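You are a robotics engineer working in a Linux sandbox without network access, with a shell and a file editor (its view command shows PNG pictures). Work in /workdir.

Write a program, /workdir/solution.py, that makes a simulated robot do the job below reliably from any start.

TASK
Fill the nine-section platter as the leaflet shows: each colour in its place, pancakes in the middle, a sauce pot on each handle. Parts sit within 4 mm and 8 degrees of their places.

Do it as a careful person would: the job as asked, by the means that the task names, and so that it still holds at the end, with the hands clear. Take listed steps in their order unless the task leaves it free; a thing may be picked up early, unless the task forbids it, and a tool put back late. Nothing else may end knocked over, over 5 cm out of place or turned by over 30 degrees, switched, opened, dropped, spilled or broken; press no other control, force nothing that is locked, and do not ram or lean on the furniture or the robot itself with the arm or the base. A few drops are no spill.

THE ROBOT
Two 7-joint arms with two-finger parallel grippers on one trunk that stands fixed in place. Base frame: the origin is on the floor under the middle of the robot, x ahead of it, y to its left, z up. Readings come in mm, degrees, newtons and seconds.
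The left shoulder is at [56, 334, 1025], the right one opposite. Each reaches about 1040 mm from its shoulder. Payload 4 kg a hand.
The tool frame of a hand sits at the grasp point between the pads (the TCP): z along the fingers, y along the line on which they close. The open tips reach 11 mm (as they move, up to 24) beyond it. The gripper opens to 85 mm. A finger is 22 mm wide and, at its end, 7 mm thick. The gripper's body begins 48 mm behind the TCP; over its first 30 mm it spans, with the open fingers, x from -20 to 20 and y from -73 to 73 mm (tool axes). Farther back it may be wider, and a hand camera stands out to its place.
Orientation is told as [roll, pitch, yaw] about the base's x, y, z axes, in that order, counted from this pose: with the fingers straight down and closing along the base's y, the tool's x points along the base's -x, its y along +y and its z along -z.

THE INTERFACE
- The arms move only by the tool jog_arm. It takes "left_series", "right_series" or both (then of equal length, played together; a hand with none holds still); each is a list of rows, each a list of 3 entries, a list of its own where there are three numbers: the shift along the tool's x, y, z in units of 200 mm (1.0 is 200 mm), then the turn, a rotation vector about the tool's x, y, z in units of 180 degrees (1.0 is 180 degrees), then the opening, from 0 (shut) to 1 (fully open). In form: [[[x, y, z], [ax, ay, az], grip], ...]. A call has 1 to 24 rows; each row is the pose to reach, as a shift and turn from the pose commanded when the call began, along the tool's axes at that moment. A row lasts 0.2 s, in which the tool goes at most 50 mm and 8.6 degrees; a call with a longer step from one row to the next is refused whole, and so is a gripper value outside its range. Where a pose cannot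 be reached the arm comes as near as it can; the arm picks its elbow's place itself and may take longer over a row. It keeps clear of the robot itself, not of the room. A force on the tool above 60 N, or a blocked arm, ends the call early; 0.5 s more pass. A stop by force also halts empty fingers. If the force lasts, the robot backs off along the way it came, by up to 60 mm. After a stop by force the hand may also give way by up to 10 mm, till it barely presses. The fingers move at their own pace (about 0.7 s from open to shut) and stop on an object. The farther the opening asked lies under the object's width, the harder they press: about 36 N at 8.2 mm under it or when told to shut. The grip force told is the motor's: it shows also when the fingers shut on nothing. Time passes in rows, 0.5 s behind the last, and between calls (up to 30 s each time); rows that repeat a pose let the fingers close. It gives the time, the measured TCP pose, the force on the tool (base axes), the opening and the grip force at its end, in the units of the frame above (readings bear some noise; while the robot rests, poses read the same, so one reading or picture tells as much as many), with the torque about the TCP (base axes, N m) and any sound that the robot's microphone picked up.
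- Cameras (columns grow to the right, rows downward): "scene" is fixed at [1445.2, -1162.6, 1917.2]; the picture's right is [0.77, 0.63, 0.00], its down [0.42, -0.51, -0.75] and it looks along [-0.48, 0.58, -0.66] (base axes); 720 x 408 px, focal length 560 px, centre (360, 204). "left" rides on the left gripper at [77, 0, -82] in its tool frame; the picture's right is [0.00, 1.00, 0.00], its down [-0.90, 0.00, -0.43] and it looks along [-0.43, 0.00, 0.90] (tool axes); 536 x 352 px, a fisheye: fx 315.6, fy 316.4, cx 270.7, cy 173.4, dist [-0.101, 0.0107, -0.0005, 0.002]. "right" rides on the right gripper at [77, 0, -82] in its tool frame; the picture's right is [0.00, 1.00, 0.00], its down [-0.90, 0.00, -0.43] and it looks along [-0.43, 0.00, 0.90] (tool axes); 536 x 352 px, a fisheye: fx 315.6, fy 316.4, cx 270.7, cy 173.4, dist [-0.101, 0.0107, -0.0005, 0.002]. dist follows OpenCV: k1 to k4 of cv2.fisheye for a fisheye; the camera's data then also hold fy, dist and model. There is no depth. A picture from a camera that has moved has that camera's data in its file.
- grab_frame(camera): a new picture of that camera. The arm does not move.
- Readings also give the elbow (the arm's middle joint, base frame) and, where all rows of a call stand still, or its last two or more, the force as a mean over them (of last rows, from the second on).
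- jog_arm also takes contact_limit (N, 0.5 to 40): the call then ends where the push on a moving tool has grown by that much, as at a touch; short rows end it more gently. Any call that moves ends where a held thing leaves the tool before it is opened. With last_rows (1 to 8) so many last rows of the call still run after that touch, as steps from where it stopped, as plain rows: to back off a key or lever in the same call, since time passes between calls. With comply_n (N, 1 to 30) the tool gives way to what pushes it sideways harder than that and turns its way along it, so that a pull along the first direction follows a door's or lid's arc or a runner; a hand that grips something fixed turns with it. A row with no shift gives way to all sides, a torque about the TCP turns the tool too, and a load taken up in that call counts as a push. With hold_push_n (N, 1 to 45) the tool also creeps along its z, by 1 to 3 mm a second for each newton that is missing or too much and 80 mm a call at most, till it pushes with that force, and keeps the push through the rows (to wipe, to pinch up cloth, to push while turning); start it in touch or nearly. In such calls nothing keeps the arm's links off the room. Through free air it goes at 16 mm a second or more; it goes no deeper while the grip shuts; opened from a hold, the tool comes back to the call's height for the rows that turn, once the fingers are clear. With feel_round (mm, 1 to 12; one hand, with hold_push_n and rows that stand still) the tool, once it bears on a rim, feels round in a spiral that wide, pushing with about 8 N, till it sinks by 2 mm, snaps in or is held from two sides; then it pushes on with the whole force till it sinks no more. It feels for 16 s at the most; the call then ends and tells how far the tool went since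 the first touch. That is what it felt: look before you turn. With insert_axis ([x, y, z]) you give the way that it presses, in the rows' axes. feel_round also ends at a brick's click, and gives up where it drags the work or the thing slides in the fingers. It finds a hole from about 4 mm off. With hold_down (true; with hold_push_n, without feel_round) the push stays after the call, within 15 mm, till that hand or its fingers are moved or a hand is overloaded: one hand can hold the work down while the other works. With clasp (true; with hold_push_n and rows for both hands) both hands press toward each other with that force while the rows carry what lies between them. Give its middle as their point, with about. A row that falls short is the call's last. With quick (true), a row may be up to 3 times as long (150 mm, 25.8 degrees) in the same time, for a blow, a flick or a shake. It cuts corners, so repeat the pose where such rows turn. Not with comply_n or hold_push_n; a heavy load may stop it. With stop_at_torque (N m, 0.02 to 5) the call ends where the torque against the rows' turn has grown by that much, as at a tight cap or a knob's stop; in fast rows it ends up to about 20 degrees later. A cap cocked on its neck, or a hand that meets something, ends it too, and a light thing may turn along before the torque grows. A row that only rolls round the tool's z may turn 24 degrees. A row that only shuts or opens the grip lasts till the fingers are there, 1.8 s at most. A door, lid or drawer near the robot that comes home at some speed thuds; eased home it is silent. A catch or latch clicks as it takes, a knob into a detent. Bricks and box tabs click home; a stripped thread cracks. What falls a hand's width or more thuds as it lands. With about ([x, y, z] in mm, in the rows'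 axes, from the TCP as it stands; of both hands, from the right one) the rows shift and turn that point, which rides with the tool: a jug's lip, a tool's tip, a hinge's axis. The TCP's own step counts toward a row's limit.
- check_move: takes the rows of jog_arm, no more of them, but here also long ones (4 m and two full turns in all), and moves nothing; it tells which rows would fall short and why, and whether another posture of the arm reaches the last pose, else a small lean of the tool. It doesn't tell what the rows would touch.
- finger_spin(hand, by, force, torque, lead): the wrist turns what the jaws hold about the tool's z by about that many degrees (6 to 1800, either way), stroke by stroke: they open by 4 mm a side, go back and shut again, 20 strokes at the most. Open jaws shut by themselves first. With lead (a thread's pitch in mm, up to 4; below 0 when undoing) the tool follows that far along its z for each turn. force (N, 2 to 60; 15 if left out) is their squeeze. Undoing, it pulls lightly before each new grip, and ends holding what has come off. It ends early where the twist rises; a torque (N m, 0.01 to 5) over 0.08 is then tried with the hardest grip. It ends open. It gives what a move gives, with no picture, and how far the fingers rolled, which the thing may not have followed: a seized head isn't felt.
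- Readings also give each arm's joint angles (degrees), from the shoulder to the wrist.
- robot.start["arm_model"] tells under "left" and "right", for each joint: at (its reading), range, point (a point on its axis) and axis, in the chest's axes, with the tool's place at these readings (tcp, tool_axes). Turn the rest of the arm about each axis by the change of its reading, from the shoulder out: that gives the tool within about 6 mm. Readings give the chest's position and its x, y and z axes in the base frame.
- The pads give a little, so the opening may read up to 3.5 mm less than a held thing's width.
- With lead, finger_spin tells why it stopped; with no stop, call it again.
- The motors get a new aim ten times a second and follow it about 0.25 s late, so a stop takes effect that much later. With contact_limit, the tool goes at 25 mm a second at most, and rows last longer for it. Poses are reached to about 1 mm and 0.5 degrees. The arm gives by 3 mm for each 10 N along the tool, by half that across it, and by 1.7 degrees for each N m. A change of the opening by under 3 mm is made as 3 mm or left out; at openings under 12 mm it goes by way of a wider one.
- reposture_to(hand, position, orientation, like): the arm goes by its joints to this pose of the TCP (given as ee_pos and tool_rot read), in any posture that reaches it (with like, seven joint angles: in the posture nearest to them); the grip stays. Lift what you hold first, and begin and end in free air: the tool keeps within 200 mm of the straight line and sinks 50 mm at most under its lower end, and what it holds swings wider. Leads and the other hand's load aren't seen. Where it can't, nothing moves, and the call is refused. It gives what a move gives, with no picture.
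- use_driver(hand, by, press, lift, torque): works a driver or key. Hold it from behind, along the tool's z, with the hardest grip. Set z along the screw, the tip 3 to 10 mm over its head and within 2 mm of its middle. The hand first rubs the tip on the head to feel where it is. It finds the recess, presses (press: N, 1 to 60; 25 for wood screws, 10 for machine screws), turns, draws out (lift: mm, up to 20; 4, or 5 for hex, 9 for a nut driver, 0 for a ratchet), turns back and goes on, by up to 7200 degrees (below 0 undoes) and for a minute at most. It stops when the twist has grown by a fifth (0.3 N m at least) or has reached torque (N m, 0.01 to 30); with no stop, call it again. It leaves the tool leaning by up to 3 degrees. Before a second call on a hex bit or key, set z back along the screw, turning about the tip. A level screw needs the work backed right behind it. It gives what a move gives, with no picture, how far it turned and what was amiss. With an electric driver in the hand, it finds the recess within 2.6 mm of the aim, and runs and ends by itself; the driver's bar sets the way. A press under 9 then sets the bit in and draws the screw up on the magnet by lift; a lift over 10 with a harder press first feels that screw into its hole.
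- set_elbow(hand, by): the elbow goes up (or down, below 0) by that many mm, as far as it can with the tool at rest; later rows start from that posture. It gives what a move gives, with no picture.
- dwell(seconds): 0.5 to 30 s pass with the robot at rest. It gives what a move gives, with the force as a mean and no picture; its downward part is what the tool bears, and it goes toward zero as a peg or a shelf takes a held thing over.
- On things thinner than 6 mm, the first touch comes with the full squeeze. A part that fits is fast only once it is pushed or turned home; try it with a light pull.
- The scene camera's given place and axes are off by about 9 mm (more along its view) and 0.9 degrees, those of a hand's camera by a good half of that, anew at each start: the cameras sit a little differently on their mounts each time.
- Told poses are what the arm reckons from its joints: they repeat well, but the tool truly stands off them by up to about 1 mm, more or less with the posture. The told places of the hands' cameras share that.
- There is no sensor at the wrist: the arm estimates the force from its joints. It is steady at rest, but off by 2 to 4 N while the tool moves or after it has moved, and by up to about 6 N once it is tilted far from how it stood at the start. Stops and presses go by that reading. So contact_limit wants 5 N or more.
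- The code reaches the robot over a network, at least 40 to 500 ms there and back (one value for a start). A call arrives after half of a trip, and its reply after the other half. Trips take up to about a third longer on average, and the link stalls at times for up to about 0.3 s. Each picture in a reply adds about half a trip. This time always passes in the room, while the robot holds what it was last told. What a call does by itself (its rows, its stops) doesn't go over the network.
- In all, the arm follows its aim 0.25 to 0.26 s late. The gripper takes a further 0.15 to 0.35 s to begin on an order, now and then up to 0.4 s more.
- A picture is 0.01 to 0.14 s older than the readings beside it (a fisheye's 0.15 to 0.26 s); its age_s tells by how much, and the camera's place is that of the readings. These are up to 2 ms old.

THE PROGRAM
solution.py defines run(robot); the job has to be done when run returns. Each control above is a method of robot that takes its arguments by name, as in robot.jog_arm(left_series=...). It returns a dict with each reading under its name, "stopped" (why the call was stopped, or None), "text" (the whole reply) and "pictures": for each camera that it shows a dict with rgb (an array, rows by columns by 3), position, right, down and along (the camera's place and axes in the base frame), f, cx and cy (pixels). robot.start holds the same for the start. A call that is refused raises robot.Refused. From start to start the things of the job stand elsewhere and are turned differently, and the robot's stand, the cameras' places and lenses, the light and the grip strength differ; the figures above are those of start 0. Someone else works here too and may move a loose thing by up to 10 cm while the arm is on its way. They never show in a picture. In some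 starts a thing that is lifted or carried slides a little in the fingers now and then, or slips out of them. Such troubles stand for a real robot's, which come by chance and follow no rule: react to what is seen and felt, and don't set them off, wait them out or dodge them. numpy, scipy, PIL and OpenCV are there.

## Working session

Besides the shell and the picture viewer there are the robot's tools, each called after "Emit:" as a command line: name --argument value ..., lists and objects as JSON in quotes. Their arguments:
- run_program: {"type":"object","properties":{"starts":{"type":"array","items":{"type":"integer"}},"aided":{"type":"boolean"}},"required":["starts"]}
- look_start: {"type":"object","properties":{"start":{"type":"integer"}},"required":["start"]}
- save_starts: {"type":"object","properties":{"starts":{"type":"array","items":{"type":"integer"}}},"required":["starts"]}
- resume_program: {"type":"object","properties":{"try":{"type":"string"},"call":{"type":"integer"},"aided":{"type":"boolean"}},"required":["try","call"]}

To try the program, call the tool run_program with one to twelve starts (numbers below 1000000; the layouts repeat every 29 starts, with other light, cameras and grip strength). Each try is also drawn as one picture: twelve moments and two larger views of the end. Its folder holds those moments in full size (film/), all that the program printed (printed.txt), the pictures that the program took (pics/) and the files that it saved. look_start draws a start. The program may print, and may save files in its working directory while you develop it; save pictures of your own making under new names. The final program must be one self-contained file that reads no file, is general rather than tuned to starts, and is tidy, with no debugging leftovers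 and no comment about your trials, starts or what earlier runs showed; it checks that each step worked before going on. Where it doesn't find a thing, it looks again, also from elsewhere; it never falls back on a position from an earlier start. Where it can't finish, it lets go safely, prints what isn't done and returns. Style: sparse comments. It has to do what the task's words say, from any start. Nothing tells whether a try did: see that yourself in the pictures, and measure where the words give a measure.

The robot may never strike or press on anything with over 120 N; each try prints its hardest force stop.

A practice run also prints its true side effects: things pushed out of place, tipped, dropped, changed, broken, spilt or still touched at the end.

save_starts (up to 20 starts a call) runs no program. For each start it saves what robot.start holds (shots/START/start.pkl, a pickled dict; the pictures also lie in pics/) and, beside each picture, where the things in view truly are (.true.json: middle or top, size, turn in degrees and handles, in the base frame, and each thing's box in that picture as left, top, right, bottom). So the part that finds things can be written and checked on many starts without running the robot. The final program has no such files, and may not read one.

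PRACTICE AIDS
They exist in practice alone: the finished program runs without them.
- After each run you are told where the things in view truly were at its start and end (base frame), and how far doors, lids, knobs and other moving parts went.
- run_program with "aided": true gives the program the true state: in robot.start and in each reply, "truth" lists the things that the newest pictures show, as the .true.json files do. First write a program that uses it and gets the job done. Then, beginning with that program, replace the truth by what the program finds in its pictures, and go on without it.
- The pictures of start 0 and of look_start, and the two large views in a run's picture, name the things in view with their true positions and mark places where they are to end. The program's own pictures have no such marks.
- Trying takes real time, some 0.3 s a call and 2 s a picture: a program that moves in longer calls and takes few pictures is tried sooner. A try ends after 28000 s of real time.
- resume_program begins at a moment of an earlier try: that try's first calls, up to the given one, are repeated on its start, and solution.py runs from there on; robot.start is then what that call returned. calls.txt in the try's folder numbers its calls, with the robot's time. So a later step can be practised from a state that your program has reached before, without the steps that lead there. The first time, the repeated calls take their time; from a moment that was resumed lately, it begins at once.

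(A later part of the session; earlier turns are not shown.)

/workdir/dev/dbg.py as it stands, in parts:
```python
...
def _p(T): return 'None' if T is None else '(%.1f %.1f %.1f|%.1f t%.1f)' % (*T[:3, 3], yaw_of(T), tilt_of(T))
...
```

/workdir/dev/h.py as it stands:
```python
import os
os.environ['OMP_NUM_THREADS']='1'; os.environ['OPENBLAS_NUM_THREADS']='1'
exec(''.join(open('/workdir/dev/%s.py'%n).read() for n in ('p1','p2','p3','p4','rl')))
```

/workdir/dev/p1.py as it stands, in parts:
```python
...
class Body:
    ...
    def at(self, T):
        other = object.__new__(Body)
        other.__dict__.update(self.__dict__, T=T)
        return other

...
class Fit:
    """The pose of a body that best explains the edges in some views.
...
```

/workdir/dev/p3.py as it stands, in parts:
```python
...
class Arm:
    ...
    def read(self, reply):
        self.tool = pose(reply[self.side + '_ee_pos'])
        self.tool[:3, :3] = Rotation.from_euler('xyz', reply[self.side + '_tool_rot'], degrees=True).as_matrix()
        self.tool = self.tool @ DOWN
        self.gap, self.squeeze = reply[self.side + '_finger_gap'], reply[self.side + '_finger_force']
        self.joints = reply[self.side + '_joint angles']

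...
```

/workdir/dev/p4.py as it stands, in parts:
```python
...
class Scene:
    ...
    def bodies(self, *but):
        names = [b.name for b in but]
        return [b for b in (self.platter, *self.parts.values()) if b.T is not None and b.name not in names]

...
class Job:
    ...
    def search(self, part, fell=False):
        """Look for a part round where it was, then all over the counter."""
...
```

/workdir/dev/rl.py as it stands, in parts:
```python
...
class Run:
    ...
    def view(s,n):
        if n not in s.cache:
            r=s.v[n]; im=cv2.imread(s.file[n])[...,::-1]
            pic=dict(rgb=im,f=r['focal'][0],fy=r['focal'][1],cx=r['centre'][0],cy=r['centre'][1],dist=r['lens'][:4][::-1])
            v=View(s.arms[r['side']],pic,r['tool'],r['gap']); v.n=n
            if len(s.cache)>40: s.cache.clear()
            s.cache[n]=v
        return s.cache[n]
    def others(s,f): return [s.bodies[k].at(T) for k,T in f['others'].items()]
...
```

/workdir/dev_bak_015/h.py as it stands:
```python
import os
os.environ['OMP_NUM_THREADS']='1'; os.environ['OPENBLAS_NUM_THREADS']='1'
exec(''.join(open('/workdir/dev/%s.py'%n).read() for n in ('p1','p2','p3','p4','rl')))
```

```bash
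cd /workdir && for d in runs/019_*; do echo "== $d"; grep -E "INJECTED|find_near|TROUBLE|PLAN.*spot \(|PLAN.*NONE|PLAN_ROOM|END|Error" $d/trace.txt | grep -v "injected drop" | sed -E 's/ +/ /g; s/ cpu [0-9]+$//' | cut -c1-175; done
```

```text
== runs/019_start30
 88 206 INJECTED egg yolk back 35
100 230 find_near egg yolk True (500.5 -109.0 871.1|5.0 t90.1)
112 262 find_near egg yolk True (500.9 -108.8 872.0|5.3 t90.0)
112 262 PLAN egg yolk left rough (0.0 20.9 29.4|90.0 t52.5) c0 w57 from (500.9 -108.8 872.0|5.3 t90.0) spot (488.0 -148.0 849.8|0.0 t0.0)
193 437 PLAN egg yolk left rough (0.0 20.9 29.4|90.0 t52.5) c0 w57 from (500.9 -108.8 872.0|5.3 t90.0) spot (488.0 -148.0 849.8|0.0 t0.0)
261 577 INJECTED eight-sided dish back 108
275 610 find_near eight-sided dish True (650.3 76.8 870.1|-115.0 t45.0)
286 640 find_near eight-sided dish True (650.2 76.8 870.4|-70.1 t45.0)
383 848 END
== runs/019_start515
 56 122 INJECTED beef back 19
 70 155 find_near beef True (519.4 2.4 854.8|-174.4 t0.0)
 98 214 INJECTED red cabbage back 91
110 244 find_near red cabbage True (620.8 -1.3 876.5|45.0 t90.1)
121 271 find_near red cabbage True (620.5 -1.3 876.5|44.7 t89.9)
121 271 PLAN red cabbage left rough (-0.0 -24.7 18.0|90.0 t90.0) c0 w57 from (620.5 -1.3 876.5|44.7 t89.9) spot (701.8 -92.9 871.7|-30.0 t90.0)
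138 317 PLAN red cabbage left rough (-0.0 -20.9 29.4|-90.0 t52.5) c0 w57 from (701.8 -92.8 871.7|-30.0 t90.0) spot (704.0 -76.0 849.9|180.0 t0.0)
177 393 TROUBLE what the right hand held slipped out
187 416 find_near mushroom True (659.2 -393.6 852.9|-7.9 t0.0)
248 540 INJECTED egg white back 73
259 560 find_near egg white True (568.4 37.4 886.4|-137.9 t31.0)
293 625 PLAN red cabbage right rough (20.3 -31.9 18.0|-165.0 t90.0) c4 w33 from (701.8 -92.8 871.7|-30.0 t90.0) spot (717.5 -86.4 871.7|30.0 t90.0)
303 650 TROUBLE what the right hand held slipped out
317 682 find_near red cabbage True (702.7 -90.4 871.3|-29.6 t88.9)
326 705 find_near red cabbage True (702.3 -90.7 872.0|-29.7 t90.5)
326 705 PLAN red cabbage right rough (-8.7 -15.9 18.0|-165.0 t90.0) c4 w33 from (702.3 -90.7 872.0|-29.7 t90.5) spot (717.5 -86.4 871.7|30.0 t90.0)
341 742 PLAN red cabbage left rough (-0.0 -17.4 32.9|90.0 t37.5) c0 w57 from (717.7 -85.7 871.7|30.0 t90.0) spot (728.0 -76.0 849.9|180.0 t0.0)
420 899 INJECTED soy back 62
431 919 find_near soy True (677.7 128.0 871.6|-89.3 t91.0)
441 947 find_near soy True (677.7 128.4 872.0|-58.6 t91.4)
441 947 PLAN soy left rough (-11.3 0.0 37.7|0.0 t34.0) c14 w42 from (677.7 128.4 872.0|76.4 t91.4) spot (656.0 164.0 849.9|-120.0 t0.0)
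452 973 INJECTED mustard back 99
463 992 find_near mustard True (413.0 115.1 879.6|-112.3 t178.7)
474 1019 find_near mustard True (413.6 115.7 879.5|-17.3 t179.0)
474 1019 PLAN mustard left rough (12.4 0.0 -0.7|0.0 t142.5) c0 w42 from (413.6 115.7 879.5|-167.3 t179.0) spot (447.2 128.6 870.8|60.0 t90.0)
474 1019 PLAN soy left rough (-11.3 0.0 37.7|0.0 t34.0) c14 w42 from (677.7 128.4 872.0|76.4 t91.4) spot (656.0 164.0 849.9|-120.0 t0.0)
490 1062 PLAN mustard left rough (12.4 0.0 -0.7|0.0 t142.5) c0 w42 from (413.6 115.7 879.5|-167.3 t179.0) spot (447.2 128.6 870.8|60.0 t90.0)
523 1123 PLAN mustard right rough (-11.3 0.0 37.7|0.0 t34.0) c14 w42 from (448.0 128.4 870.8|-120.0 t90.0) spot (440.0 116.0 849.9|0.0 t0.0)
613 1296 END
== runs/019_start731
133 304 INJECTED red pepper back 54
148 341 find_near red pepper True (632.7 -6.4 865.7|30.5 t28.8)
148 341 PLAN red pepper left rough (20.5 3.3 35.7|157.5 t24.0) c10 w65 from (632.7 -6.4 865.7|30.5 t28.8) spot (728.0 44.0 850.6|120.0 t0.0)
189 434 INJECTED carrot back 83
199 455 find_near carrot True (567.7 146.1 850.1|94.9 t0.0)
199 455 PLAN carrot left rough (15.9 5.2 32.8|-22.5 t0.0) c0 w65 from (567.7 146.1 850.1|94.9 t0.0) spot (632.0 164.0 850.6|60.0 t0.0)
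216 497 PLAN carrot left rough (15.9 5.2 32.8|-22.5 t0.0) c0 w65 from (567.7 146.1 850.1|94.9 t0.0) spot (632.0 164.0 850.6|60.0 t0.0)
304 666 INJECTED soy back 68
315 687 find_near soy True (670.8 138.5 874.6|-17.5 t92.4)
326 718 find_near soy True (691.2 144.7 871.7|85.2 t90.1)
326 718 PLAN soy right rough (-11.3 0.0 37.7|0.0 t34.0) c14 w42 from (691.2 144.7 871.7|-109.8 t90.1) spot (704.0 116.0 850.6|90.0 t0.0)
336 745 INJECTED mustard back 26
348 770 find_near mustard True (601.9 -89.1 876.4|142.8 t85.8)
358 798 find_near mustard True (601.6 -89.5 877.0|139.1 t87.9)
358 798 PLAN mustard right rough (16.2 0.0 27.9|0.0 t52.5) c0 w42 from (601.6 -89.5 877.0|154.1 t87.9) spot (728.0 -52.0 850.6|150.0 t0.0)
387 866 PLAN soy right rough (-11.3 0.0 37.7|0.0 t34.0) c14 w42 from (691.2 144.7 871.7|-109.8 t90.1) spot (704.0 116.0 850.6|90.0 t0.0)
453 994 END
== runs/019_start82
 65 180 INJECTED beef back 54
 78 212 find_near beef True (596.7 -27.2 861.1|59.3 t31.4)
108 287 INJECTED red cabbage back 15
120 317 find_near red cabbage True (489.2 53.1 877.5|-170.4 t89.8)
132 351 find_near red cabbage True (489.0 53.6 877.6|-171.4 t90.1)
132 351 PLAN red cabbage left rough (0.0 17.4 32.9|-90.0 t37.5) c0 w57 from (489.0 53.6 877.6|-171.4 t90.1) spot (440.0 -76.0 850.1|90.0 t0.0)
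195 496 PLAN mushroom right exact (0.0 0.0 39.2|-90.0 t0.0) c0 w57 from (652.5 -312.2 852.3|-3.7 t0.0) spot (512.0 -100.0 850.1|0.0 t0.0)
245 610 PLAN mushroom right exact (0.0 0.0 39.2|-90.0 t0.0) c0 w57 from (652.0 -310.6 853.5|-3.7 t0.0) spot (512.0 -100.0 850.1|0.0 t0.0)
274 678 INJECTED mushroom back 63
286 704 find_near mushroom True (504.6 52.7 890.3|90.6 t0.0)
338 821 INJECTED eight-sided dish back 83
348 842 find_near eight-sided dish True (581.3 139.7 889.5|-87.8 t0.0)
400 956 INJECTED soy back 28
411 980 find_near soy True (421.4 133.9 871.6|-77.1 t91.8)
422 1012 find_near soy True (421.0 134.1 871.8|91.7 t90.2)
422 1012 PLAN soy left rough (-11.3 0.0 37.7|0.0 t34.0) c14 w42 from (421.0 134.1 871.8|91.7 t90.2) spot (464.0 212.0 850.1|30.0 t0.0)
437 1048 PLAN soy left rough (-11.3 0.0 37.7|0.0 t34.0) c14 w42 from (421.0 134.1 871.8|91.7 t90.2) spot (464.0 212.0 850.1|30.0 t0.0)
510 1211 END
```

```bash
cd /workdir && grep -n -E "INSPECT$|SEARCH$" runs/017_start45/trace.txt | head; n=$(grep -n "INSPECT$" runs/017_start45/trace.txt | sed -n 2p | cut -d: -f1); tail -n +$n runs/017_start45/trace.txt | grep -E "fit |find|PLAN|PLACED|SEARCH$|INSPECT|SLIDE|TROUBLE" | sed -E 's/ +/ /g' | cut -c1-150 | head -90
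```

```text
266:179   370 INSPECT
381:244   482 INSPECT
428:265   521 INSPECT
465:278   548 SEARCH
474:285   561 SEARCH
485:294   584 SEARCH
576:353   699 INSPECT
609:366   717 INSPECT
244 482 INSPECT
248 491 fit platter OK q0.90 n91 d [0.2 0.2 0.1] [-0. -0. -0.2] (582.5 -30.5 850.1|-87.5 t0.0)
250 493 fit platter OK q0.88 n90 d [-0. -0.3 0.3] [-0. -0. 0.1] (582.2 -30.5 850.5|-87.3 t0.0)
250 493 fit beef OK q0.90 n109 d [ 1.2 -0.3 0.5] [ 0. -0. 0.1] (579.8 29.2 856.0|92.8 t0.1)
250 493 fit egg yolk OK q0.89 n90 d [1. 0.2 0.2] [ 0. -0. -0.3] (622.2 13.7 855.7|47.4 t0.0)
250 493 fit cucumber OK q0.92 n107 d [ 1. -0.1 0.5] [-0. -0. -0.2] (641.6 -27.8 856.0|2.5 t0.0)
250 493 fit red cabbage OK q0.95 n139 d [0.5 0. 0.1] [-0. 0. -0.] (625.9 -70.2 855.6|-42.4 t0.0)
250 493 fit carrot OK q0.82 n77 d [-1.6 0.7 -0.4] [-0. 0. 0.3] (585.6 -87.2 855.0|-87.1 t0.0)
250 493 fit mushroom OK q0.77 n118 d [ 0.9 -0.7 0.1] [ 0. 0. -0.2] (541.7 -73.9 855.6|-132.5 t0.0)
250 493 fit red pepper OK q0.66 n74 d [ 0.3 -0.4 0.1] [-0. -0. -0.1] (523.4 -32.8 855.5|-177.4 t0.0)
250 493 fit egg white OK q0.76 n116 d [ 1.3 -0.7 0.5] [ 0. -0.1 -0.1] (538.5 10.3 856.0|137.6 t0.1)
250 493 fit eight-sided dish OK q0.73 n65 d [-0.3 -0.5 0.2] [-0. -0. 0.1] (581.7 -30.1 855.7|-87.3 t0.0)
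250 493 fit pancakes OK q0.86 n31 d [-0.6 0.9 -0.1] [0. 0. 0.] (583.0 -29.9 886.3|-87.3 t0.0)
250 493 fit mustard OK q0.93 n54 d [ 0.1 -0.2 -0.1] [-0. 0. 0.] (576.8 91.0 855.4|92.7 t0.0)
250 493 fit soy OK q0.97 n47 d [-0.2 0.2 -0.1] [ 0. 0. -0.] (588.1 -151.6 855.4|-87.3 t0.0)
250 493 INSPECTED ['beef [ 1.2 -0.3 0.5] 0.1', 'egg yolk [1. 0.2 0.2] -0.3', 'cucumber [ 1. -0.1 0.5] -0.2', 'red cabba [0.5 0. 0.1] -0.0', 'carrot [-
250 493 SLIDE (582.2 -30.5 850.5|-87.3 t0.0) ['(592.2 -40.5 850.5|-86.8 t0.0)', '(672.2 -40.5 850.5|-86.8 t0.0)', '(722.2 -60.5 850.5|-86.8 t0.0)']
252 496 fit platter OK q0.81 n61 d [-1. -0.1 0.3] [ 0. -0. 0.] (582.0 -29.5 850.8|-87.3 t0.0)
261 514 fit platter FAIL q0.44 n65 d [-1.1 1.4 0. ] [ 0. -0. 0.8] (723.2 -60.6 850.5|-86.1 t0.0)
263 517 fit platter FAIL q0.28 n82 d [-0.2 0.8 0. ] [0. 0. 0.6] (722.8 -61.6 850.5|-86.3 t0.0)
263 517 find_platter False (721.9 -61.8 850.5|-86.9 t0.0)
265 521 fit platter FAIL q0.27 n91 d [-0. -0.7 0. ] [-0. 0. 0.] (721.2 -61.9 850.5|-86.9 t0.0)
265 521 find_platter True (681.1 -55.7 851.4|-67.7 t0.0)
265 521 fit platter OK q0.64 n95 d [ 0.1 0.4 -0.1] [-0. -0. 0.1] (681.5 -55.7 851.3|-67.6 t0.0)
265 521 INSPECT
267 526 fit platter FAIL q0.57 n107 d [ 1.9 -0.7 0.5] [ 0. -0. -0.1] (681.6 -57.7 851.8|-67.6 t0.0)
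267 526 find_platter False (681.5 -55.7 851.3|-67.6 t0.0)
269 529 fit platter OK q0.78 n67 d [ 1.4 -0.1 -0. ] [ 0. -0. 0.] (682.0 -57.0 851.2|-67.5 t0.0)
271 533 fit platter FAIL q0.49 n66 d [ 0.2 -0.6 0.1] [-0. -0. -0.1] (681.4 -57.4 851.4|-67.6 t0.0)
273 537 fit platter OK q0.83 n61 d [ 1. -0.1 0.1] [ 0. -0. -0.] (682.3 -57.9 851.3|-67.6 t0.0)
273 537 fit beef OK q0.64 n92 d [-1.1 0.4 -0.7] [-0. 0. 0.1] (660.0 -5.0 855.6|112.5 t0.0)
273 537 fit egg yolk OK q0.53 n96 d [-1.8 -0.6 -1. ] [ 0. 0. -0.] (704.6 -5.8 855.3|67.4 t0.0)
273 537 fit cucumber OK q0.58 n108 d [ 0.2 -0.4 -0. ] [ 0. -0. -0.1] (736.7 -35.8 856.3|22.3 t0.0)
273 537 fit red cabbage OK q0.65 n93 d [ 0.5 -0.6 -0.3] [-0. 0. -0.3] (736.5 -81.1 856.0|-22.9 t0.0)
273 537 fit carrot OK q0.63 n89 d [-1.4 -0.6 0.5] [ 0. 0. -0.1] (703.5 -110.9 856.8|-67.7 t0.0)
273 537 fit mushroom OK q0.67 n90 d [ 1.1 -0. -0.2] [ 0. -0. -0.3] (659.4 -112.9 856.1|-112.9 t0.0)
273 537 fit red pepper OK q0.80 n114 d [ 1.7 -0.2 0.4] [ 0. -0. -0.2] (626.5 -80.6 856.7|-157.8 t0.0)
273 537 fit egg white OK q0.52 n65 d [-1.6 -0.1 -0.7] [ 0. 0. -0.1] (629.7 -35.9 855.6|157.3 t0.0)
273 537 fit eight-sided dish OK q0.50 n55 d [ 0.2 -0.7 -0.1] [-0. -0. 0.] (681.6 -58.4 856.2|-67.5 t0.0)
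273 537 fit pancakes FAIL q0.25 n23 d [ 0.8 -0.2 -0.1] [ 0. -0. 0.] (682.3 -58.7 887.2|-67.6 t0.0)
273 537 fit mustard FAIL q0.20 n53 d [-0.2 0.1 -0.1] [-0. -0. -0.] (635.9 54.2 856.2|112.4 t0.0)
273 537 fit soy FAIL q0.00 n0 d [-0. 0. 0.] [0. 0. 0.] (728.6 -170.2 856.3|-67.6 t0.0)
276 544 fit platter FAIL q0.29 n62 d [1.8 0.3 0. ] [-0. -0. -0.2] (683.3 -59.5 851.3|-67.8 t0.0)
278 548 fit platter OK q0.66 n65 d [ 0.5 -0.2 0. ] [-0. -0. 0.] (682.2 -58.4 851.3|-67.6 t0.0)
278 548 fit pancakes FAIL q0.36 n34 d [ 1.6 -0.9 -0.2] [-0. -0. 0.] (682.0 -60.3 887.2|-67.6 t0.0)
278 548 fit mustard FAIL q0.36 n43 d [-0.3 -0.3 -0.2] [ 0. -0. -0.] (636.2 53.7 856.2|112.4 t0.0)
278 548 fit soy FAIL q0.50 n27 d [-0.3 0.1 -0.1] [-0. -0. -0.] (728.7 -170.4 856.3|-67.6 t0.0)
278 548 SEARCH
285 561 find_near pancakes True (683.0 -63.2 885.6|-67.6 t0.0)
285 561 SEARCH
294 584 find_near mustard True (641.9 48.5 853.9|-0.0 t9.3)
294 584 SEARCH
303 607 find_near soy True (727.8 -176.1 856.8|-0.0 t0.0)
303 607 INSPECTED ['beef [-1.1 0.4 -0.7] 0.1', 'egg yolk [-1.8 -0.6 -1. ] -0.0', 'cucumber [ 0.2 -0.4 -0. ] -0.1', 'red cabba [ 0.5 -0.6 -0.3] -0.3', 
303 607 SLIDE (682.2 -58.4 851.3|-67.6 t0.0) ['(662.2 -58.4 851.3|-67.6 t0.0)']
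307 620 fit platter OK q0.90 n47 d [ 5.6 -0.4 -0.4] [-0. -0. -0.] (684.0 -63.8 851.0|-67.6 t0.0)
314 631 fit platter OK q0.86 n78 d [-0.3 -0.7 -0.1] [-0. -0. -0.3] (662.2 -58.6 851.2|-67.4 t0.0)
314 631 PLAN pancakes right exact (1.6 0.0 40.0|0.0 t5.0) c22 from (662.9 -63.3 885.5|-97.4 t0.0) spot None cpu 33
319 644 fit pancakes OK q0.69 n43 d [-1.5 -0.7 -0.7] [0. 0. 0.] (662.4 -61.8 884.8|-97.4 t0.0)
319 644 fit pancakes OK q0.66 n37 d [-2.7 -1.3 -3.2] [-1.1 0.6 0. ] (661.9 -60.5 882.3|-97.4 t1.3)
322 648 fit pancakes OK q0.74 n36 d [-0.6 -0.1 -1.6] [-0. 0. -0.] (662.4 -61.2 883.2|-97.4 t0.0)
322 648 fit pancakes OK q0.72 n42 d [-1.3 -0.6 -1.3] [-1.1 1.9 -0. ] (662.1 -60.4 883.5|-97.4 t2.2)
328 658 fit pancakes OK q0.77 n33 d [-0. 0.1 -0.6] [ 0. 0. -0.] (662.1 -58.5 914.6|-157.3 t0.3)
328 658 fit pancakes OK q0.85 n33 d [-2.7 -0.1 2. ] [-0. 0.4 0. ] (664.4 -57.3 917.2|-157.2 t0.1)
328 658 fit platter OK q0.93 n91 d [-0.2 -0. -0.2] [-0. 0. 0.] (662.0 -58.4 851.0|-67.4 t0.0)
333 665 fit platter OK q0.92 n90 d [-0. 0. -0.2] [-0. -0. -0.] (662.1 -58.3 850.8|-67.5 t0.0)
333 665 fit pancakes OK q0.89 n34 d [-0.1 1.4 -0.3] [ 0. -0. 0.] (663.3 -57.6 886.5|-67.5 t0.0)
333 665 PLACED pancakes [-0.1 1.4 -0.3] 0.0 True
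333 665 PLAN soy right exact (0.0 0.0 38.4|0.0 t0.0) c0 from (707.7 -175.9 856.3|135.1 t0.0) spot None cpu 34
335 669 fit soy OK q0.96 n51 d [ 3.6 -4.2 1.5] [-0. -0. -0.] (708.2 -170.5 857.8|135.1 t0.0)
338 672 fit soy OK q0.91 n51 d [-0.3 0.2 -0.3] [-0. -0. -0.] (708.3 -170.8 857.5|135.1 t0.0)
342 678 fit soy HELD OK q0.89 n50 d [ 0.1 -0.2 -0.1] [-0. -0. -0.] (709.0 -170.5 904.4|127.7 t0.3)
342 678 fit soy HELD OK q0.89 n50 d [ 0.1 -0.2 -0.2] [-0. -0. -0.] (708.9 -170.5 904.4|127.7 t0.3)
342 678 fit platter OK q0.95 n91 d [-1. 0.7 0.1] [ 0. -0. -0.] (662.3 -57.2 850.9|-67.5 t0.0)
347 686 fit platter OK q0.94 n93 d [ 0.3 0.2 -0. ] [ 0. -0. -0.] (662.7 -57.3 850.9|-67.6 t0.0)
347 686 fit soy OK q0.91 n53 d [-0.4 0. 0.4] [-0. 0. -0.] (708.9 -169.3 856.3|-67.6 t0.0)
347 686 PLACED soy [-0.4 0. 0.4] 0.0 True
347 686 PLAN mustard right exact (3.8 0.0 40.2|0.0 t12.0) c5 from (622.3 49.6 853.4|-60.0 t9.3) spot None cpu 36
351 695 fit mustard FAIL q0.46 n53 d [-2.6 0.2 -0.2] [ 0. 0. -0.] (621.2 51.9 853.0|-60.0 t9.3)
351 695 fit mustard OK q0.67 n56 d [-2.8 -1.3 -0.1] [-0.7 -0.1 0.1] (619.8 51.4 852.9|-60.0 t8.7)
353 699 fit platter OK q0.85 n109 d [ 0.7 -1. -0.3] [-0. -0. 0.1] (662.0 -58.3 850.6|-67.5 t0.0)
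353 699 find [('mustard', '(614.7 53.1 856.9|-0.0 t0.0)')] MISSING []
353 699 INSPECT
355 701 fit platter OK q0.89 n117 d [ 0.5 -0.1 0.1] [-0. 0. -0.] (662.1 -58.9 850.6|-67.5 t0.0)
357 702 fit platter OK q0.92 n115 d [-0.3 -0.3 -0.4] [-0. -0. 0.] (661.7 -58.7 850.3|-67.5 t0.0)
357 702 fit beef OK q0.82 n111 d [ 1. -0.3 0.2] [-0. -0. 0.2] (639.2 -3.6 855.5|112.7 t0.0)
357 702 fit egg yolk OK q0.90 n92 d [0. 1.4 0.5] [ 0. -0. 0.1] (682.8 -4.1 855.7|67.6 t0.0)
357 702 fit cucumber OK q0.95 n70 d [-0.7 0.3 -0.2] [0. 0. 0.2] (714.9 -36.2 855.0|22.7 t0.0)
357 702 fit red cabbage OK q0.95 n112 d [0.5 0.1 0.1] [ 0. -0. 0.2] (716.3 -81.1 855.4|-22.3 t0.0)
357 702 fit carrot OK q0.85 n103 d [ 0.2 -0.8 0.7] [-0. -0. 0.2] (683.5 -113.2 856.0|-67.3 t0.1)
```

```bash
cd /workdir && for d in runs/01[6-9]_*; do echo "$d insp $(grep -c 'INSPECT$' $d/trace.txt) search $(grep -c 'SEARCH$' $d/trace.txt) pancakeplans $(grep -c 'PLAN pancakes' $d/trace.txt) $(grep 'PLACED pancakes' $d/trace.txt | sed -E 's/ +/ /g; s/.*pancakes//' | tr '\n' ' ')"; done
```

```text
runs/016_start302 insp 4 search 0 pancakeplans 1  [ 1.1 -1. -0.3] 0.0 True 
runs/016_start394 insp 3 search 0 pancakeplans 1  [-0.9 0.8 -0.3] 0.0 True 
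runs/016_start485 insp 3 search 0 pancakeplans 1  [ 0.6 -0.3 -0.2] 0.0 True 
runs/016_start515 insp 3 search 1 pancakeplans 2  [ 0.7 -0.5 -0.2] 0.0 True 
runs/016_start545 insp 3 search 0 pancakeplans 2  [-1.8 -0.6 -0.3] 0.0 True 
runs/016_start577 insp 3 search 1 pancakeplans 1  [-0.8 2.4 -0.4] 0.0 True 
runs/016_start607 insp 3 search 0 pancakeplans 1  [-1.1 0.2 -0.2] 0.0 True 
runs/016_start637 insp 3 search 0 pancakeplans 1  [-0.4 1.1 -0.3] 0.0 True 
runs/017_start120 insp 3 search 1 pancakeplans 1  [-0.8 0.9 -0.2] 0.0 True 
runs/017_start45 insp 5 search 3 pancakeplans 2  [-0.1 1.2 -0.2] 0.0 True  [-0.1 1.4 -0.3] 0.0 True 
runs/017_start515 insp 16 search 10 pancakeplans 0 
runs/017_start545 insp 3 search 0 pancakeplans 1  [-0.8 -0.8 -0.1] 0.0 True 
runs/018_start515 insp 3 search 1 pancakeplans 1  [-0.3 -0.6 -0.1] 0.0 True 
runs/018_start700 insp 3 search 0 pancakeplans 1  [ 1.7 0.5 -0.3] 0.0 True 
runs/018_start731 insp 6 search 0 pancakeplans 1  [-1.2 0.6 -0.1] 0.0 True 
runs/018_start762 insp 3 search 0 pancakeplans 1  [ 1.2 -0.4 -0.2] 0.0 True 
runs/018_start793 insp 3 search 0 pancakeplans 1  [-0.1 -0.4 0.2] 0.0 True 
runs/018_start824 insp 3 search 0 pancakeplans 1  [ 2.2 0.2 -0.5] 0.0 True 
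runs/019_start30 insp 4 search 2 pancakeplans 1  [-0.5 -1.9 -0.4] 0.0 True 
runs/019_start515 insp 3 search 7 pancakeplans 1  [ 1.3 0.4 -0.2] 0.0 True 
runs/019_start731 insp 3 search 4 pancakeplans 1  [-0.8 -0.8 -0.1] 0.0 True 
runs/019_start82 insp 4 search 5 pancakeplans 1  [-0.4 1.7 -0.1] 0.0 True 
```

```bash
cd /workdir && awk '$1>=250 && $1<=266' runs/017_start45/trace.txt | grep -v "fit [a-oq-z]" | sed -E 's/ +/ /g' | cut -c1-230 | tail -32; grep SLIDE runs/017_start45/trace.txt;  grep -E "tuned" runs/017_start45/trace.txt; cat dev/u5.py; python3 dev/u5.py 017_start45 252 261 263 265 267 269
```

```text
250 493 look r 250
250 493 fit platter OK q0.88 n90 d [-0. -0.3 0.3] [-0. -0. 0.1] (582.2 -30.5 850.5|-87.3 t0.0)
250 493 fit pancakes OK q0.86 n31 d [-0.6 0.9 -0.1] [0. 0. 0.] (583.0 -29.9 886.3|-87.3 t0.0)
250 493 INSPECTED ['beef [ 1.2 -0.3 0.5] 0.1', 'egg yolk [1. 0.2 0.2] -0.3', 'cucumber [ 1. -0.1 0.5] -0.2', 'red cabba [0.5 0. 0.1] -0.0', 'carrot [-1.6 0.7 -0.4] 0.3', 'mushroom [ 0.9 -0.7 0.1] -0.2', 'red peppe [ 0.3 -0.4 0.1] 
250 493 SLIDE (582.2 -30.5 850.5|-87.3 t0.0) ['(592.2 -40.5 850.5|-86.8 t0.0)', '(672.2 -40.5 850.5|-86.8 t0.0)', '(722.2 -60.5 850.5|-86.8 t0.0)']
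251 496 r jog (588.7 -160.5 966.1|-87.2 t0.2) gap 72.5 0.0 F [0.1, -1.4, -0.9] j3 -2.5 j7 74.2 
252 496 look r 252
252 496 fit platter OK q0.81 n61 d [-1. -0.1 0.3] [ 0. -0. 0.] (582.0 -29.5 850.8|-87.3 t0.0)
253 498 r jog (587.7 -159.1 895.7|-87.3 t0.1) gap 72.5 0.0 F [1.2, -1.3, 2.3] j3 -2.8 j7 73.5 
254 500 r jog 7.0 (587.9 -159.5 871.0|-87.3 t0.1) gap 72.5 0.2 F [-0.1, -3.0, 1.4] j3 -2.9 j7 73.4 
255 501 r jog (588.8 -159.0 875.7|-87.3 t0.1) gap 52.1 20.1 F [-1.2, -3.5, 9.8] j3 -2.8 j7 73.3 
256 503 r jog 18 (598.8 -168.2 875.7|-86.6 t0.1) gap 52.1 20.7 F [-3.9, 0.2, 1.2] j3 -3.1 j7 75.1 
257 507 r jog 18 (679.8 -170.3 876.5|-86.2 t0.4) gap 50.4 18.5 F [-3.4, -0.7, 2.8] j3 -2.9 j7 77.9 
258 510 r jog 18 (729.7 -191.3 876.1|-86.9 t0.1) gap 50.4 18.4 F [-3.1, -1.2, 3.1] j3 -2.8 j7 80.6 
259 512 r jog (731.0 -190.9 875.4|-86.9 t0.1) gap 72.0 0.2 F [0.3, -0.3, 1.5] j3 -2.8 j7 80.6 
260 514 r jog (731.8 -191.1 961.2|-86.9 t0.1) gap 72.0 0.0 F [0.1, -0.7, -1.2] j3 -2.6 j7 81.1 
261 514 look r 261
261 514 fit platter FAIL q0.44 n65 d [-1.1 1.4 0. ] [ 0. -0. 0.8] (723.2 -60.6 850.5|-86.1 t0.0)
261 514 SEARCH_PLATTER
262 517 r jog (672.1 -81.9 1040.7|-158.1 t2.0) gap 85.3 0.0 F [1.7, -0.8, -0.2] j3 4.2 j7 0.6 
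263 517 look r 263
263 517 fit platter FAIL q0.28 n82 d [-0.2 0.8 0. ] [0. 0. 0.6] (722.8 -61.6 850.5|-86.3 t0.0)
263 517 find_platter False (721.9 -61.8 850.5|-86.9 t0.0)
264 521 r jog (671.7 -82.4 1041.2|111.9 t1.4) gap 85.3 0.1 F [0.2, -0.2, 1.9] j3 11.6 j7 -88.3 
265 521 look r 265
265 521 fit platter FAIL q0.27 n91 d [-0. -0.7 0. ] [-0. 0. 0.] (721.2 -61.9 850.5|-86.9 t0.0)
265 521 find_platter True (681.1 -55.7 851.4|-67.7 t0.0)
265 521 fit platter OK q0.64 n95 d [ 0.1 0.4 -0.1] [-0. -0. 0.1] (681.5 -55.7 851.3|-67.6 t0.0)
265 521 INSPECT
265 521 SEARCH_PLATTER
266 526 r jog (663.9 -63.9 1040.4|-156.4 t1.9) gap 85.3 0.1 F [0.5, -1.5, 1.0] j3 3.5 j7 0.5 
 35    82 SLIDE (721.7 -60.1 851.1|-86.8 t0.0) ['(631.7 -60.1 851.1|-86.8 t0.0)', '(581.7 -30.1 851.1|-86.8 t0.0)']
250   493 SLIDE (582.2 -30.5 850.5|-87.3 t0.0) ['(592.2 -40.5 850.5|-86.8 t0.0)', '(672.2 -40.5 850.5|-86.8 t0.0)', '(722.2 -60.5 850.5|-86.8 t0.0)']
303   607 SLIDE (682.2 -58.4 851.3|-67.6 t0.0) ['(662.2 -58.4 851.3|-67.6 t0.0)']
357   702 SLIDE (661.7 -58.7 850.3|-67.5 t0.0) ['(721.7 -58.7 850.3|-86.8 t0.0)']
 26    62   tuned left [  6.4   3.6 -11.7] [ 0.4  0.5 -0.7] (721.7 -60.1 850.2|93.3 t0.0)
 35    82   tuned right [-3.7 -2.   7.5] [-0.6 -0.7 -0.4] (721.7 -60.1 851.1|93.2 t0.0)
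 54   136   tuned left [  6.4   3.4 -11.8] [ 0.4  0.5 -0.8] (582.1 -30.1 850.7|-87.3 t0.0)
exec(open('/workdir/dev/h.py').read())
R=Run(sys.argv[1]); ims=[]
for a in sys.argv[2:]:
    n=int(a); v=R.view(n)
    im=v.rgb[...,::-1]; im=(255*(im/255)**0.8).astype(np.uint8).copy()
    cv2.putText(im,str(n),(5,25),0,0.8,(255,255,0),2); ims.append(im)
grid(ims,2 if len(ims)<5 else 3,'/workdir/v/a.png')
```

View /workdir/v/a.png

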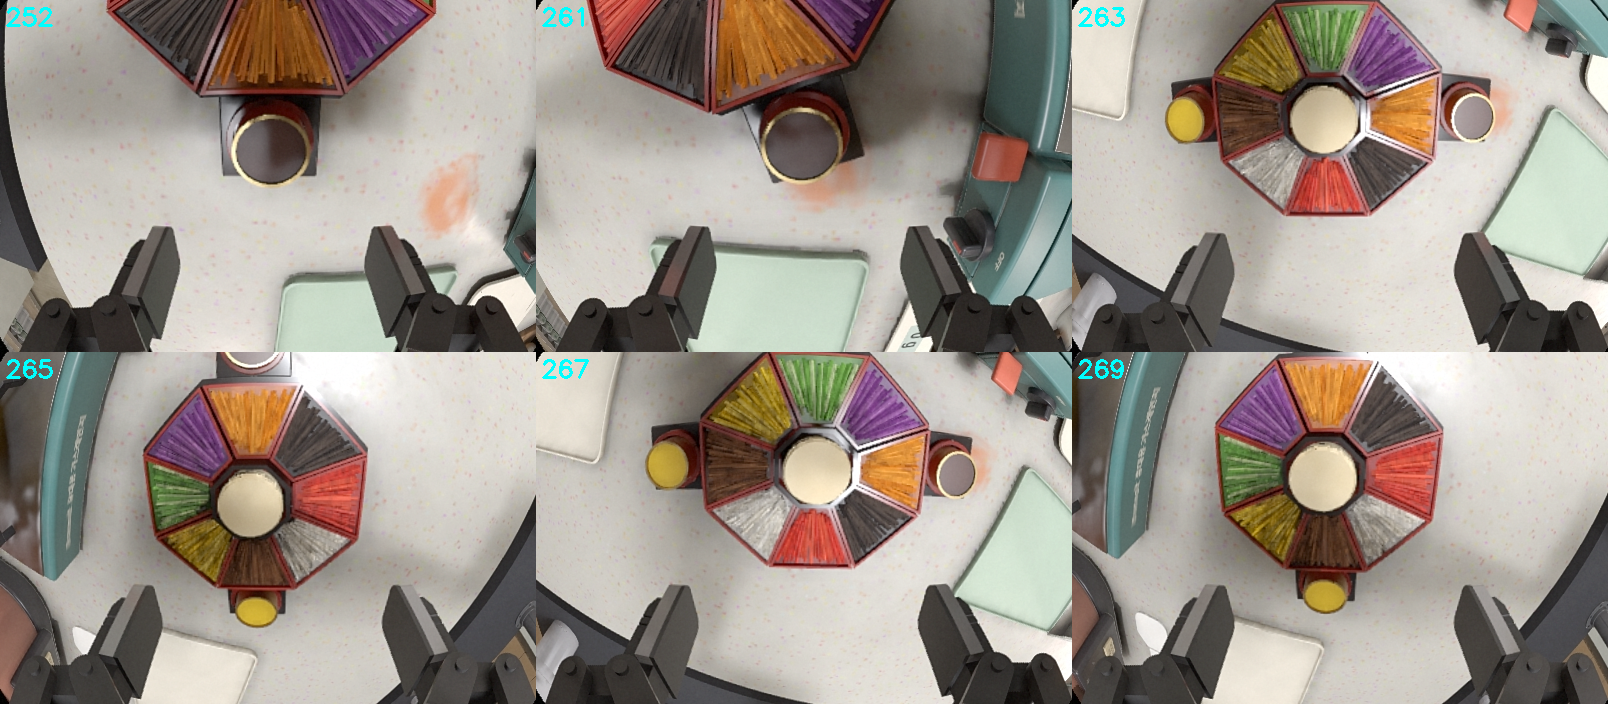

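```bash
cd /workdir && cat > dev/u16.py <<'E'
import glob,re
for f in sorted(glob.glob('/workdir/runs/01[0-9]_*/trace.txt')):
    L=open(f).read().split('\n')
    for i,l in enumerate(L):
        if ' SLIDE ' in l:
            for k in range(i,min(i+25,len(L)-2)):
                if ' jog 7.0' in L[k]:
                    g=lambda s:re.search(r'\([-\d.]+ [-\d.]+ ([-\d.]+)\|[-\d.]+ t([\d.]+)\) gap ([\d.]+) ([\d.]+) F \[(.*?)\]',s).groups()
                    a,b=g(L[k]),g(L[k+1]) if ' jog' in L[k+1] else None
                    fit=[x for x in L[i:k] if 'fit platter' in x]
                    z=re.search(r'\([-\d.]+ [-\d.]+ ([-\d.]+)\|',fit[-1]).group(1) if fit else ''
                    print(f.split('/')[3][:12],L[k].split()[2],'t',L[k].split()[1],'pz',z,'z',a[0],b and b[0],'lean',a[1],'gap',b and b[2],b and b[3],'Fz',a[4].split(',')[2],b and b[4].split(',')[2]); break
E
python3 dev/u16.py | awk '{print}' | tail -75
```

```text
011_start82 l t 121 pz 850.7 z 871.2 875.7 lean 0.1 gap 51.9 18.5 Fz  2.3  10.4
011_start82 l t 621 pz 850.3 z 870.2 870.4 lean 0.2 gap 62.0 38.2 Fz  2.8  3.2
011_start90 r t 105 pz 850.7 z 870.8 871.1 lean 0.2 gap 62.1 32.0 Fz  -1.0  0.8
011_start90 r t 648 pz 850.4 z 870.0 870.0 lean 0.1 gap 62.1 32.0 Fz  0.3  0.3
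014_start30 l t 108 pz 850.4 z 870.7 875.6 lean 0.2 gap 52.1 24.3 Fz  -0.1  6.7
014_start60 l t 108 pz 849.8 z 869.1 869.8 lean 0.2 gap 62.0 38.8 Fz  0.7  0.9
014_start60 l t 1780 pz 849.5 z 869.3 869.6 lean 0.1 gap 62.0 38.7 Fz  0.3  1.8
014_start82 l t 119 pz 850.6 z 870.8 870.2 lean 0.2 gap 62.0 37.9 Fz  2.1  3.6
014_start82 l t 2367 pz 850.3 z 870.8 869.8 lean 0.2 gap 62.0 37.7 Fz  1.8  1.7
015_start120 l t 109 pz 850.5 z 870.3 870.5 lean 0.2 gap 61.9 42.9 Fz  -1.0  -0.1
015_start120 l t 897 pz 850.4 z 870.1 870.4 lean 0.2 gap 61.9 42.6 Fz  -0.4  -0.8
015_start151 l t 124 pz 849.5 z 869.2 869.5 lean 0.1 gap 61.9 41.9 Fz  -0.3  1.5
015_start151 l t 603 pz 848.8 z 868.5 868.8 lean 0.2 gap 61.9 41.5 Fz  0.4  0.6
015_start182 r t 105 pz 851.1 z 870.8 871.2 lean 0.2 gap 62.0 34.9 Fz  -0.8  -0.3
015_start182 r t 523 pz 849.8 z 869.6 870.0 lean 0.3 gap 62.0 34.9 Fz  0.7  1.9
015_start212 r t 117 pz 850.4 z 870.5 870.7 lean 0.1 gap 61.9 38.4 Fz  1.5  3.0
015_start212 r t 613 pz 850.1 z 869.5 869.9 lean 0.2 gap 61.9 38.7 Fz  0.8  0.0
015_start242 r t 116 pz 850.1 z 870.1 870.0 lean 0.1 gap 61.9 40.2 Fz  1.1  1.3
015_start242 r t 583 pz 849.5 z 870.0 870.3 lean 0.2 gap 61.9 39.5 Fz  1.1  3.7
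015_start272 l t 119 pz 850.1 z 869.5 869.7 lean 0.1 gap 62.0 42.6 Fz  -1.1  -0.9
015_start272 l t 699 pz 848.7 z 868.8 869.1 lean 0.1 gap 62.0 42.7 Fz  -0.8  1.2
015_start333 l t 116 pz 850.6 z 870.7 871.1 lean 0.0 gap 62.0 40.4 Fz  2.2  0.8
015_start333 l t 544 pz 850.2 z 869.9 869.9 lean 0.1 gap 62.0 40.6 Fz  0.2  3.0
015_start363 l t 118 pz 850.8 z 870.6 870.7 lean 0.2 gap 62.0 37.0 Fz  1.4  2.6
015_start363 l t 628 pz 849.6 z 869.8 870.1 lean 0.2 gap 62.0 36.7 Fz  0.7  0.5
015_start394 l t 118 pz 850.0 z 869.9 870.1 lean 0.2 gap 61.9 35.9 Fz  3.4  2.4
015_start394 l t 660 pz 850.0 z 869.9 870.1 lean 0.1 gap 61.9 35.9 Fz  2.5  3.2
015_start424 l t 116 pz 850.7 z 870.7 875.4 lean 0.2 gap 52.0 20.1 Fz  0.2  7.0
015_start424 l t 690 pz 849.3 z 869.4 869.5 lean 0.1 gap 61.9 32.8 Fz  0.8  0.5
015_start455 l t 106 pz 850.8 z 870.8 875.4 lean 0.1 gap 52.0 20.8 Fz  0.8  6.8
015_start455 l t 532 pz 850.2 z 870.5 870.2 lean 0.1 gap 62.0 41.7 Fz  0.1  0.2
016_start302 r t 111 pz 850.8 z 870.6 870.7 lean 0.2 gap 62.0 40.9 Fz  -0.2  1.5
016_start302 r t 554 pz 850.2 z 870.4 870.7 lean 0.1 gap 62.0 40.5 Fz  -0.1  1.1
016_start394 l t 116 pz 850.0 z 869.5 870.4 lean 0.2 gap 61.9 35.6 Fz  3.0  5.0
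016_start394 l t 530 pz 850.3 z 870.1 870.3 lean 0.0 gap 61.9 35.3 Fz  2.1  2.0
016_start485 r t 110 pz 851.4 z 871.4 871.4 lean 0.1 gap 62.0 41.9 Fz  1.8  0.7
016_start485 r t 510 pz 850.6 z 870.9 871.2 lean 0.2 gap 62.0 42.0 Fz  1.0  2.3
016_start515 r t 94 pz 850.1 z 870.4 870.6 lean 0.1 gap 61.9 32.8 Fz  1.5  0.9
016_start515 r t 499 pz 850.1 z 870.1 870.3 lean 0.0 gap 61.9 32.3 Fz  1.7  1.6
016_start545 l t 105 pz 850.6 z 870.6 875.6 lean 0.1 gap 52.0 23.3 Fz  1.9  8.2
016_start545 l t 538 pz 850.2 z 869.9 870.1 lean 0.1 gap 62.1 38.9 Fz  0.8  0.8
016_start577 r t 122 pz 850.7 z 871.0 871.3 lean 0.1 gap 62.1 33.0 Fz  1.5  0.4
016_start577 r t 596 pz 850.4 z 870.5 870.9 lean 0.1 gap 62.1 32.6 Fz  2.0  4.3
016_start607 l t 138 pz 850.3 z 870.0 870.3 lean 0.1 gap 62.1 38.7 Fz  0.4  0.2
016_start607 l t 525 pz 850.0 z 869.6 869.8 lean 0.3 gap 62.1 39.0 Fz  0.6  1.5
016_start637 r t 98 pz 850.8 z 871.0 875.6 lean 0.1 gap 52.0 19.2 Fz  0.9  8.4
016_start637 r t 505 pz 850.3 z 870.4 870.7 lean 0.1 gap 62.0 35.6 Fz  0.2  1.2
017_start120 l t 107 pz 850.2 z 870.1 870.3 lean 0.1 gap 61.9 42.8 Fz  -0.5  -0.9
017_start120 l t 568 pz 849.7 z 869.9 870.0 lean 0.2 gap 61.9 43.3 Fz  -2.5  3.0
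017_start45 r t 103 pz 850.9 z 870.8 870.8 lean 0.1 gap 61.9 35.0 Fz  1.7  1.9
017_start45 r t 500 pz 850.8 z 871.0 875.7 lean 0.1 gap 52.1 20.1 Fz  1.4  9.8
017_start45 l t 624 pz 851.0 z 870.9 875.5 lean 0.4 gap 52.1 20.3 Fz  -0.4  5.2
017_start45 r t 710 pz 850.6 z 870.6 870.6 lean 0.1 gap 61.9 34.5 Fz  1.4  2.5
017_start515 r t 94 pz 850.0 z 869.9 870.0 lean 0.2 gap 61.9 32.5 Fz  1.7  1.0
017_start545 l t 105 pz 850.6 z 870.7 871.1 lean 0.1 gap 62.1 39.3 Fz  1.1  3.8
017_start545 l t 509 pz 850.2 z 870.5 870.7 lean 0.3 gap 62.1 38.7 Fz  -0.3  0.5
018_start515 r t 94 pz 850.0 z 869.7 870.0 lean 0.1 gap 61.9 32.8 Fz  1.4  0.0
018_start515 r t 498 pz 849.9 z 869.9 870.0 lean 0.4 gap 61.9 33.0 Fz  0.4  2.1
018_start700 l t 120 pz 849.7 z 869.7 870.0 lean 0.2 gap 62.1 40.4 Fz  0.5  -0.5
018_start700 l t 528 pz 849.7 z 869.8 870.1 lean 0.3 gap 62.1 40.7 Fz  0.1  -0.4
018_start731 l t 114 pz 850.5 z 869.9 870.2 lean 0.2 gap 62.1 34.6 Fz  -2.0  4.8
018_start762 r t 105 pz 849.9 z 870.1 870.1 lean 0.1 gap 62.0 36.5 Fz  1.3  1.0
018_start762 r t 501 pz 849.7 z 869.5 869.6 lean 0.2 gap 62.0 36.2 Fz  0.4  1.5
018_start793 r t 107 pz 850.5 z 870.8 875.6 lean 0.4 gap 52.0 21.0 Fz  0.9  7.2
018_start793 r t 546 pz 849.8 z 869.9 870.2 lean 0.3 gap 62.0 40.8 Fz  0.9  0.8
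018_start824 r t 164 pz 849.8 z 870.2 874.8 lean 0.1 gap 52.1 20.1 Fz  -1.1  5.3
018_start824 r t 640 pz 849.9 z 869.7 870.2 lean 0.1 gap 62.0 41.3 Fz  -0.5  0.5
019_start30 l t 109 pz 850.3 z 870.4 870.4 lean 0.1 gap 61.9 40.8 Fz  -0.3  1.8
019_start30 l t 815 pz 850.4 z 870.5 870.6 lean 0.1 gap 61.9 40.7 Fz  -0.2  0.5
019_start515 r t 91 pz 850.3 z 870.1 870.3 lean 0.0 gap 61.9 32.8 Fz  1.0  0.4
019_start515 r t 1268 pz 850.0 z 870.1 870.3 lean 0.1 gap 61.9 32.1 Fz  1.0  0.8
019_start731 l t 111 pz 850.6 z 870.7 871.1 lean 0.2 gap 62.1 34.2 Fz  1.1  1.7
019_start731 l t 972 pz 850.7 z 870.5 870.9 lean 0.3 gap 62.1 33.8 Fz  0.7  3.9
019_start82 l t 119 pz 850.5 z 870.7 870.9 lean 0.2 gap 62.0 37.6 Fz  2.5  1.9
019_start82 l t 1179 pz 850.3 z 870.8 871.2 lean 0.1 gap 62.0 38.3 Fz  3.1  2.8
```

```bash
cd /workdir && cat > dev/u17.py <<'E'
exec(open('/workdir/dev/h.py').read())
R=Run('017_start45')
for f in R.fits:
    if f['name']=='platter' and 265<=f['n']<=278:
        v=R.view(f['n']); v.arm.mount=f['mount']; out=[]
        for sl in (2,4,6):
            t=time.time(); g=Fit(R.bodies['platter'].at(f['T0']),[v],R.others(f),[sl,sl,1.5,0.15,0.15,0.5*sl]); out.append('q%.2f n%d %s'%(g.quality,g.count,_p(g.T)))
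        print(f['n'],*out,'%.1fs'%(time.time()-t))
E
python3 dev/u17.py
```

```text
265 q0.27 n91 (721.2 -61.9 850.5|-86.9 t0.0) q0.37 n80 (719.6 -60.8 850.5|-87.5 t0.0) q0.42 n107 (714.9 -58.8 850.6|-86.0 t0.0) 0.1s
265 q0.64 n95 (681.5 -55.7 851.3|-67.6 t0.0) q0.63 n94 (681.6 -55.7 851.3|-67.5 t0.0) q0.87 n97 (683.3 -63.0 851.2|-68.0 t0.0) 0.1s
267 q0.57 n107 (681.6 -57.7 851.8|-67.6 t0.0) q0.82 n127 (683.1 -63.4 851.6|-67.9 t0.0) q0.82 n126 (683.1 -63.6 851.4|-68.0 t0.0) 0.1s
269 q0.78 n67 (682.0 -57.0 851.2|-67.5 t0.0) q0.79 n69 (682.0 -57.1 851.1|-67.5 t0.0) q0.79 n70 (682.0 -57.1 851.0|-67.5 t0.0) 0.0s
271 q0.49 n66 (681.4 -57.4 851.4|-67.6 t0.0) q0.68 n77 (683.2 -64.3 851.7|-67.9 t0.0) q0.72 n78 (683.3 -64.6 851.5|-68.1 t0.0) 0.0s
273 q0.83 n61 (682.3 -57.9 851.3|-67.6 t0.0) q0.83 n61 (682.3 -58.0 851.2|-67.6 t0.0) q0.83 n61 (682.3 -58.0 851.2|-67.6 t0.0) 0.0s
276 q0.29 n62 (683.3 -59.5 851.3|-67.8 t0.0) q0.79 n56 (683.2 -63.5 851.1|-67.9 t0.0) q0.79 n54 (683.3 -63.6 851.1|-67.9 t0.0) 0.1s
278 q0.66 n65 (682.2 -58.4 851.3|-67.6 t0.0) q0.85 n84 (683.2 -63.4 851.6|-68.0 t0.0) q0.85 n85 (683.3 -63.5 851.5|-68.0 t0.0) 0.0s
```

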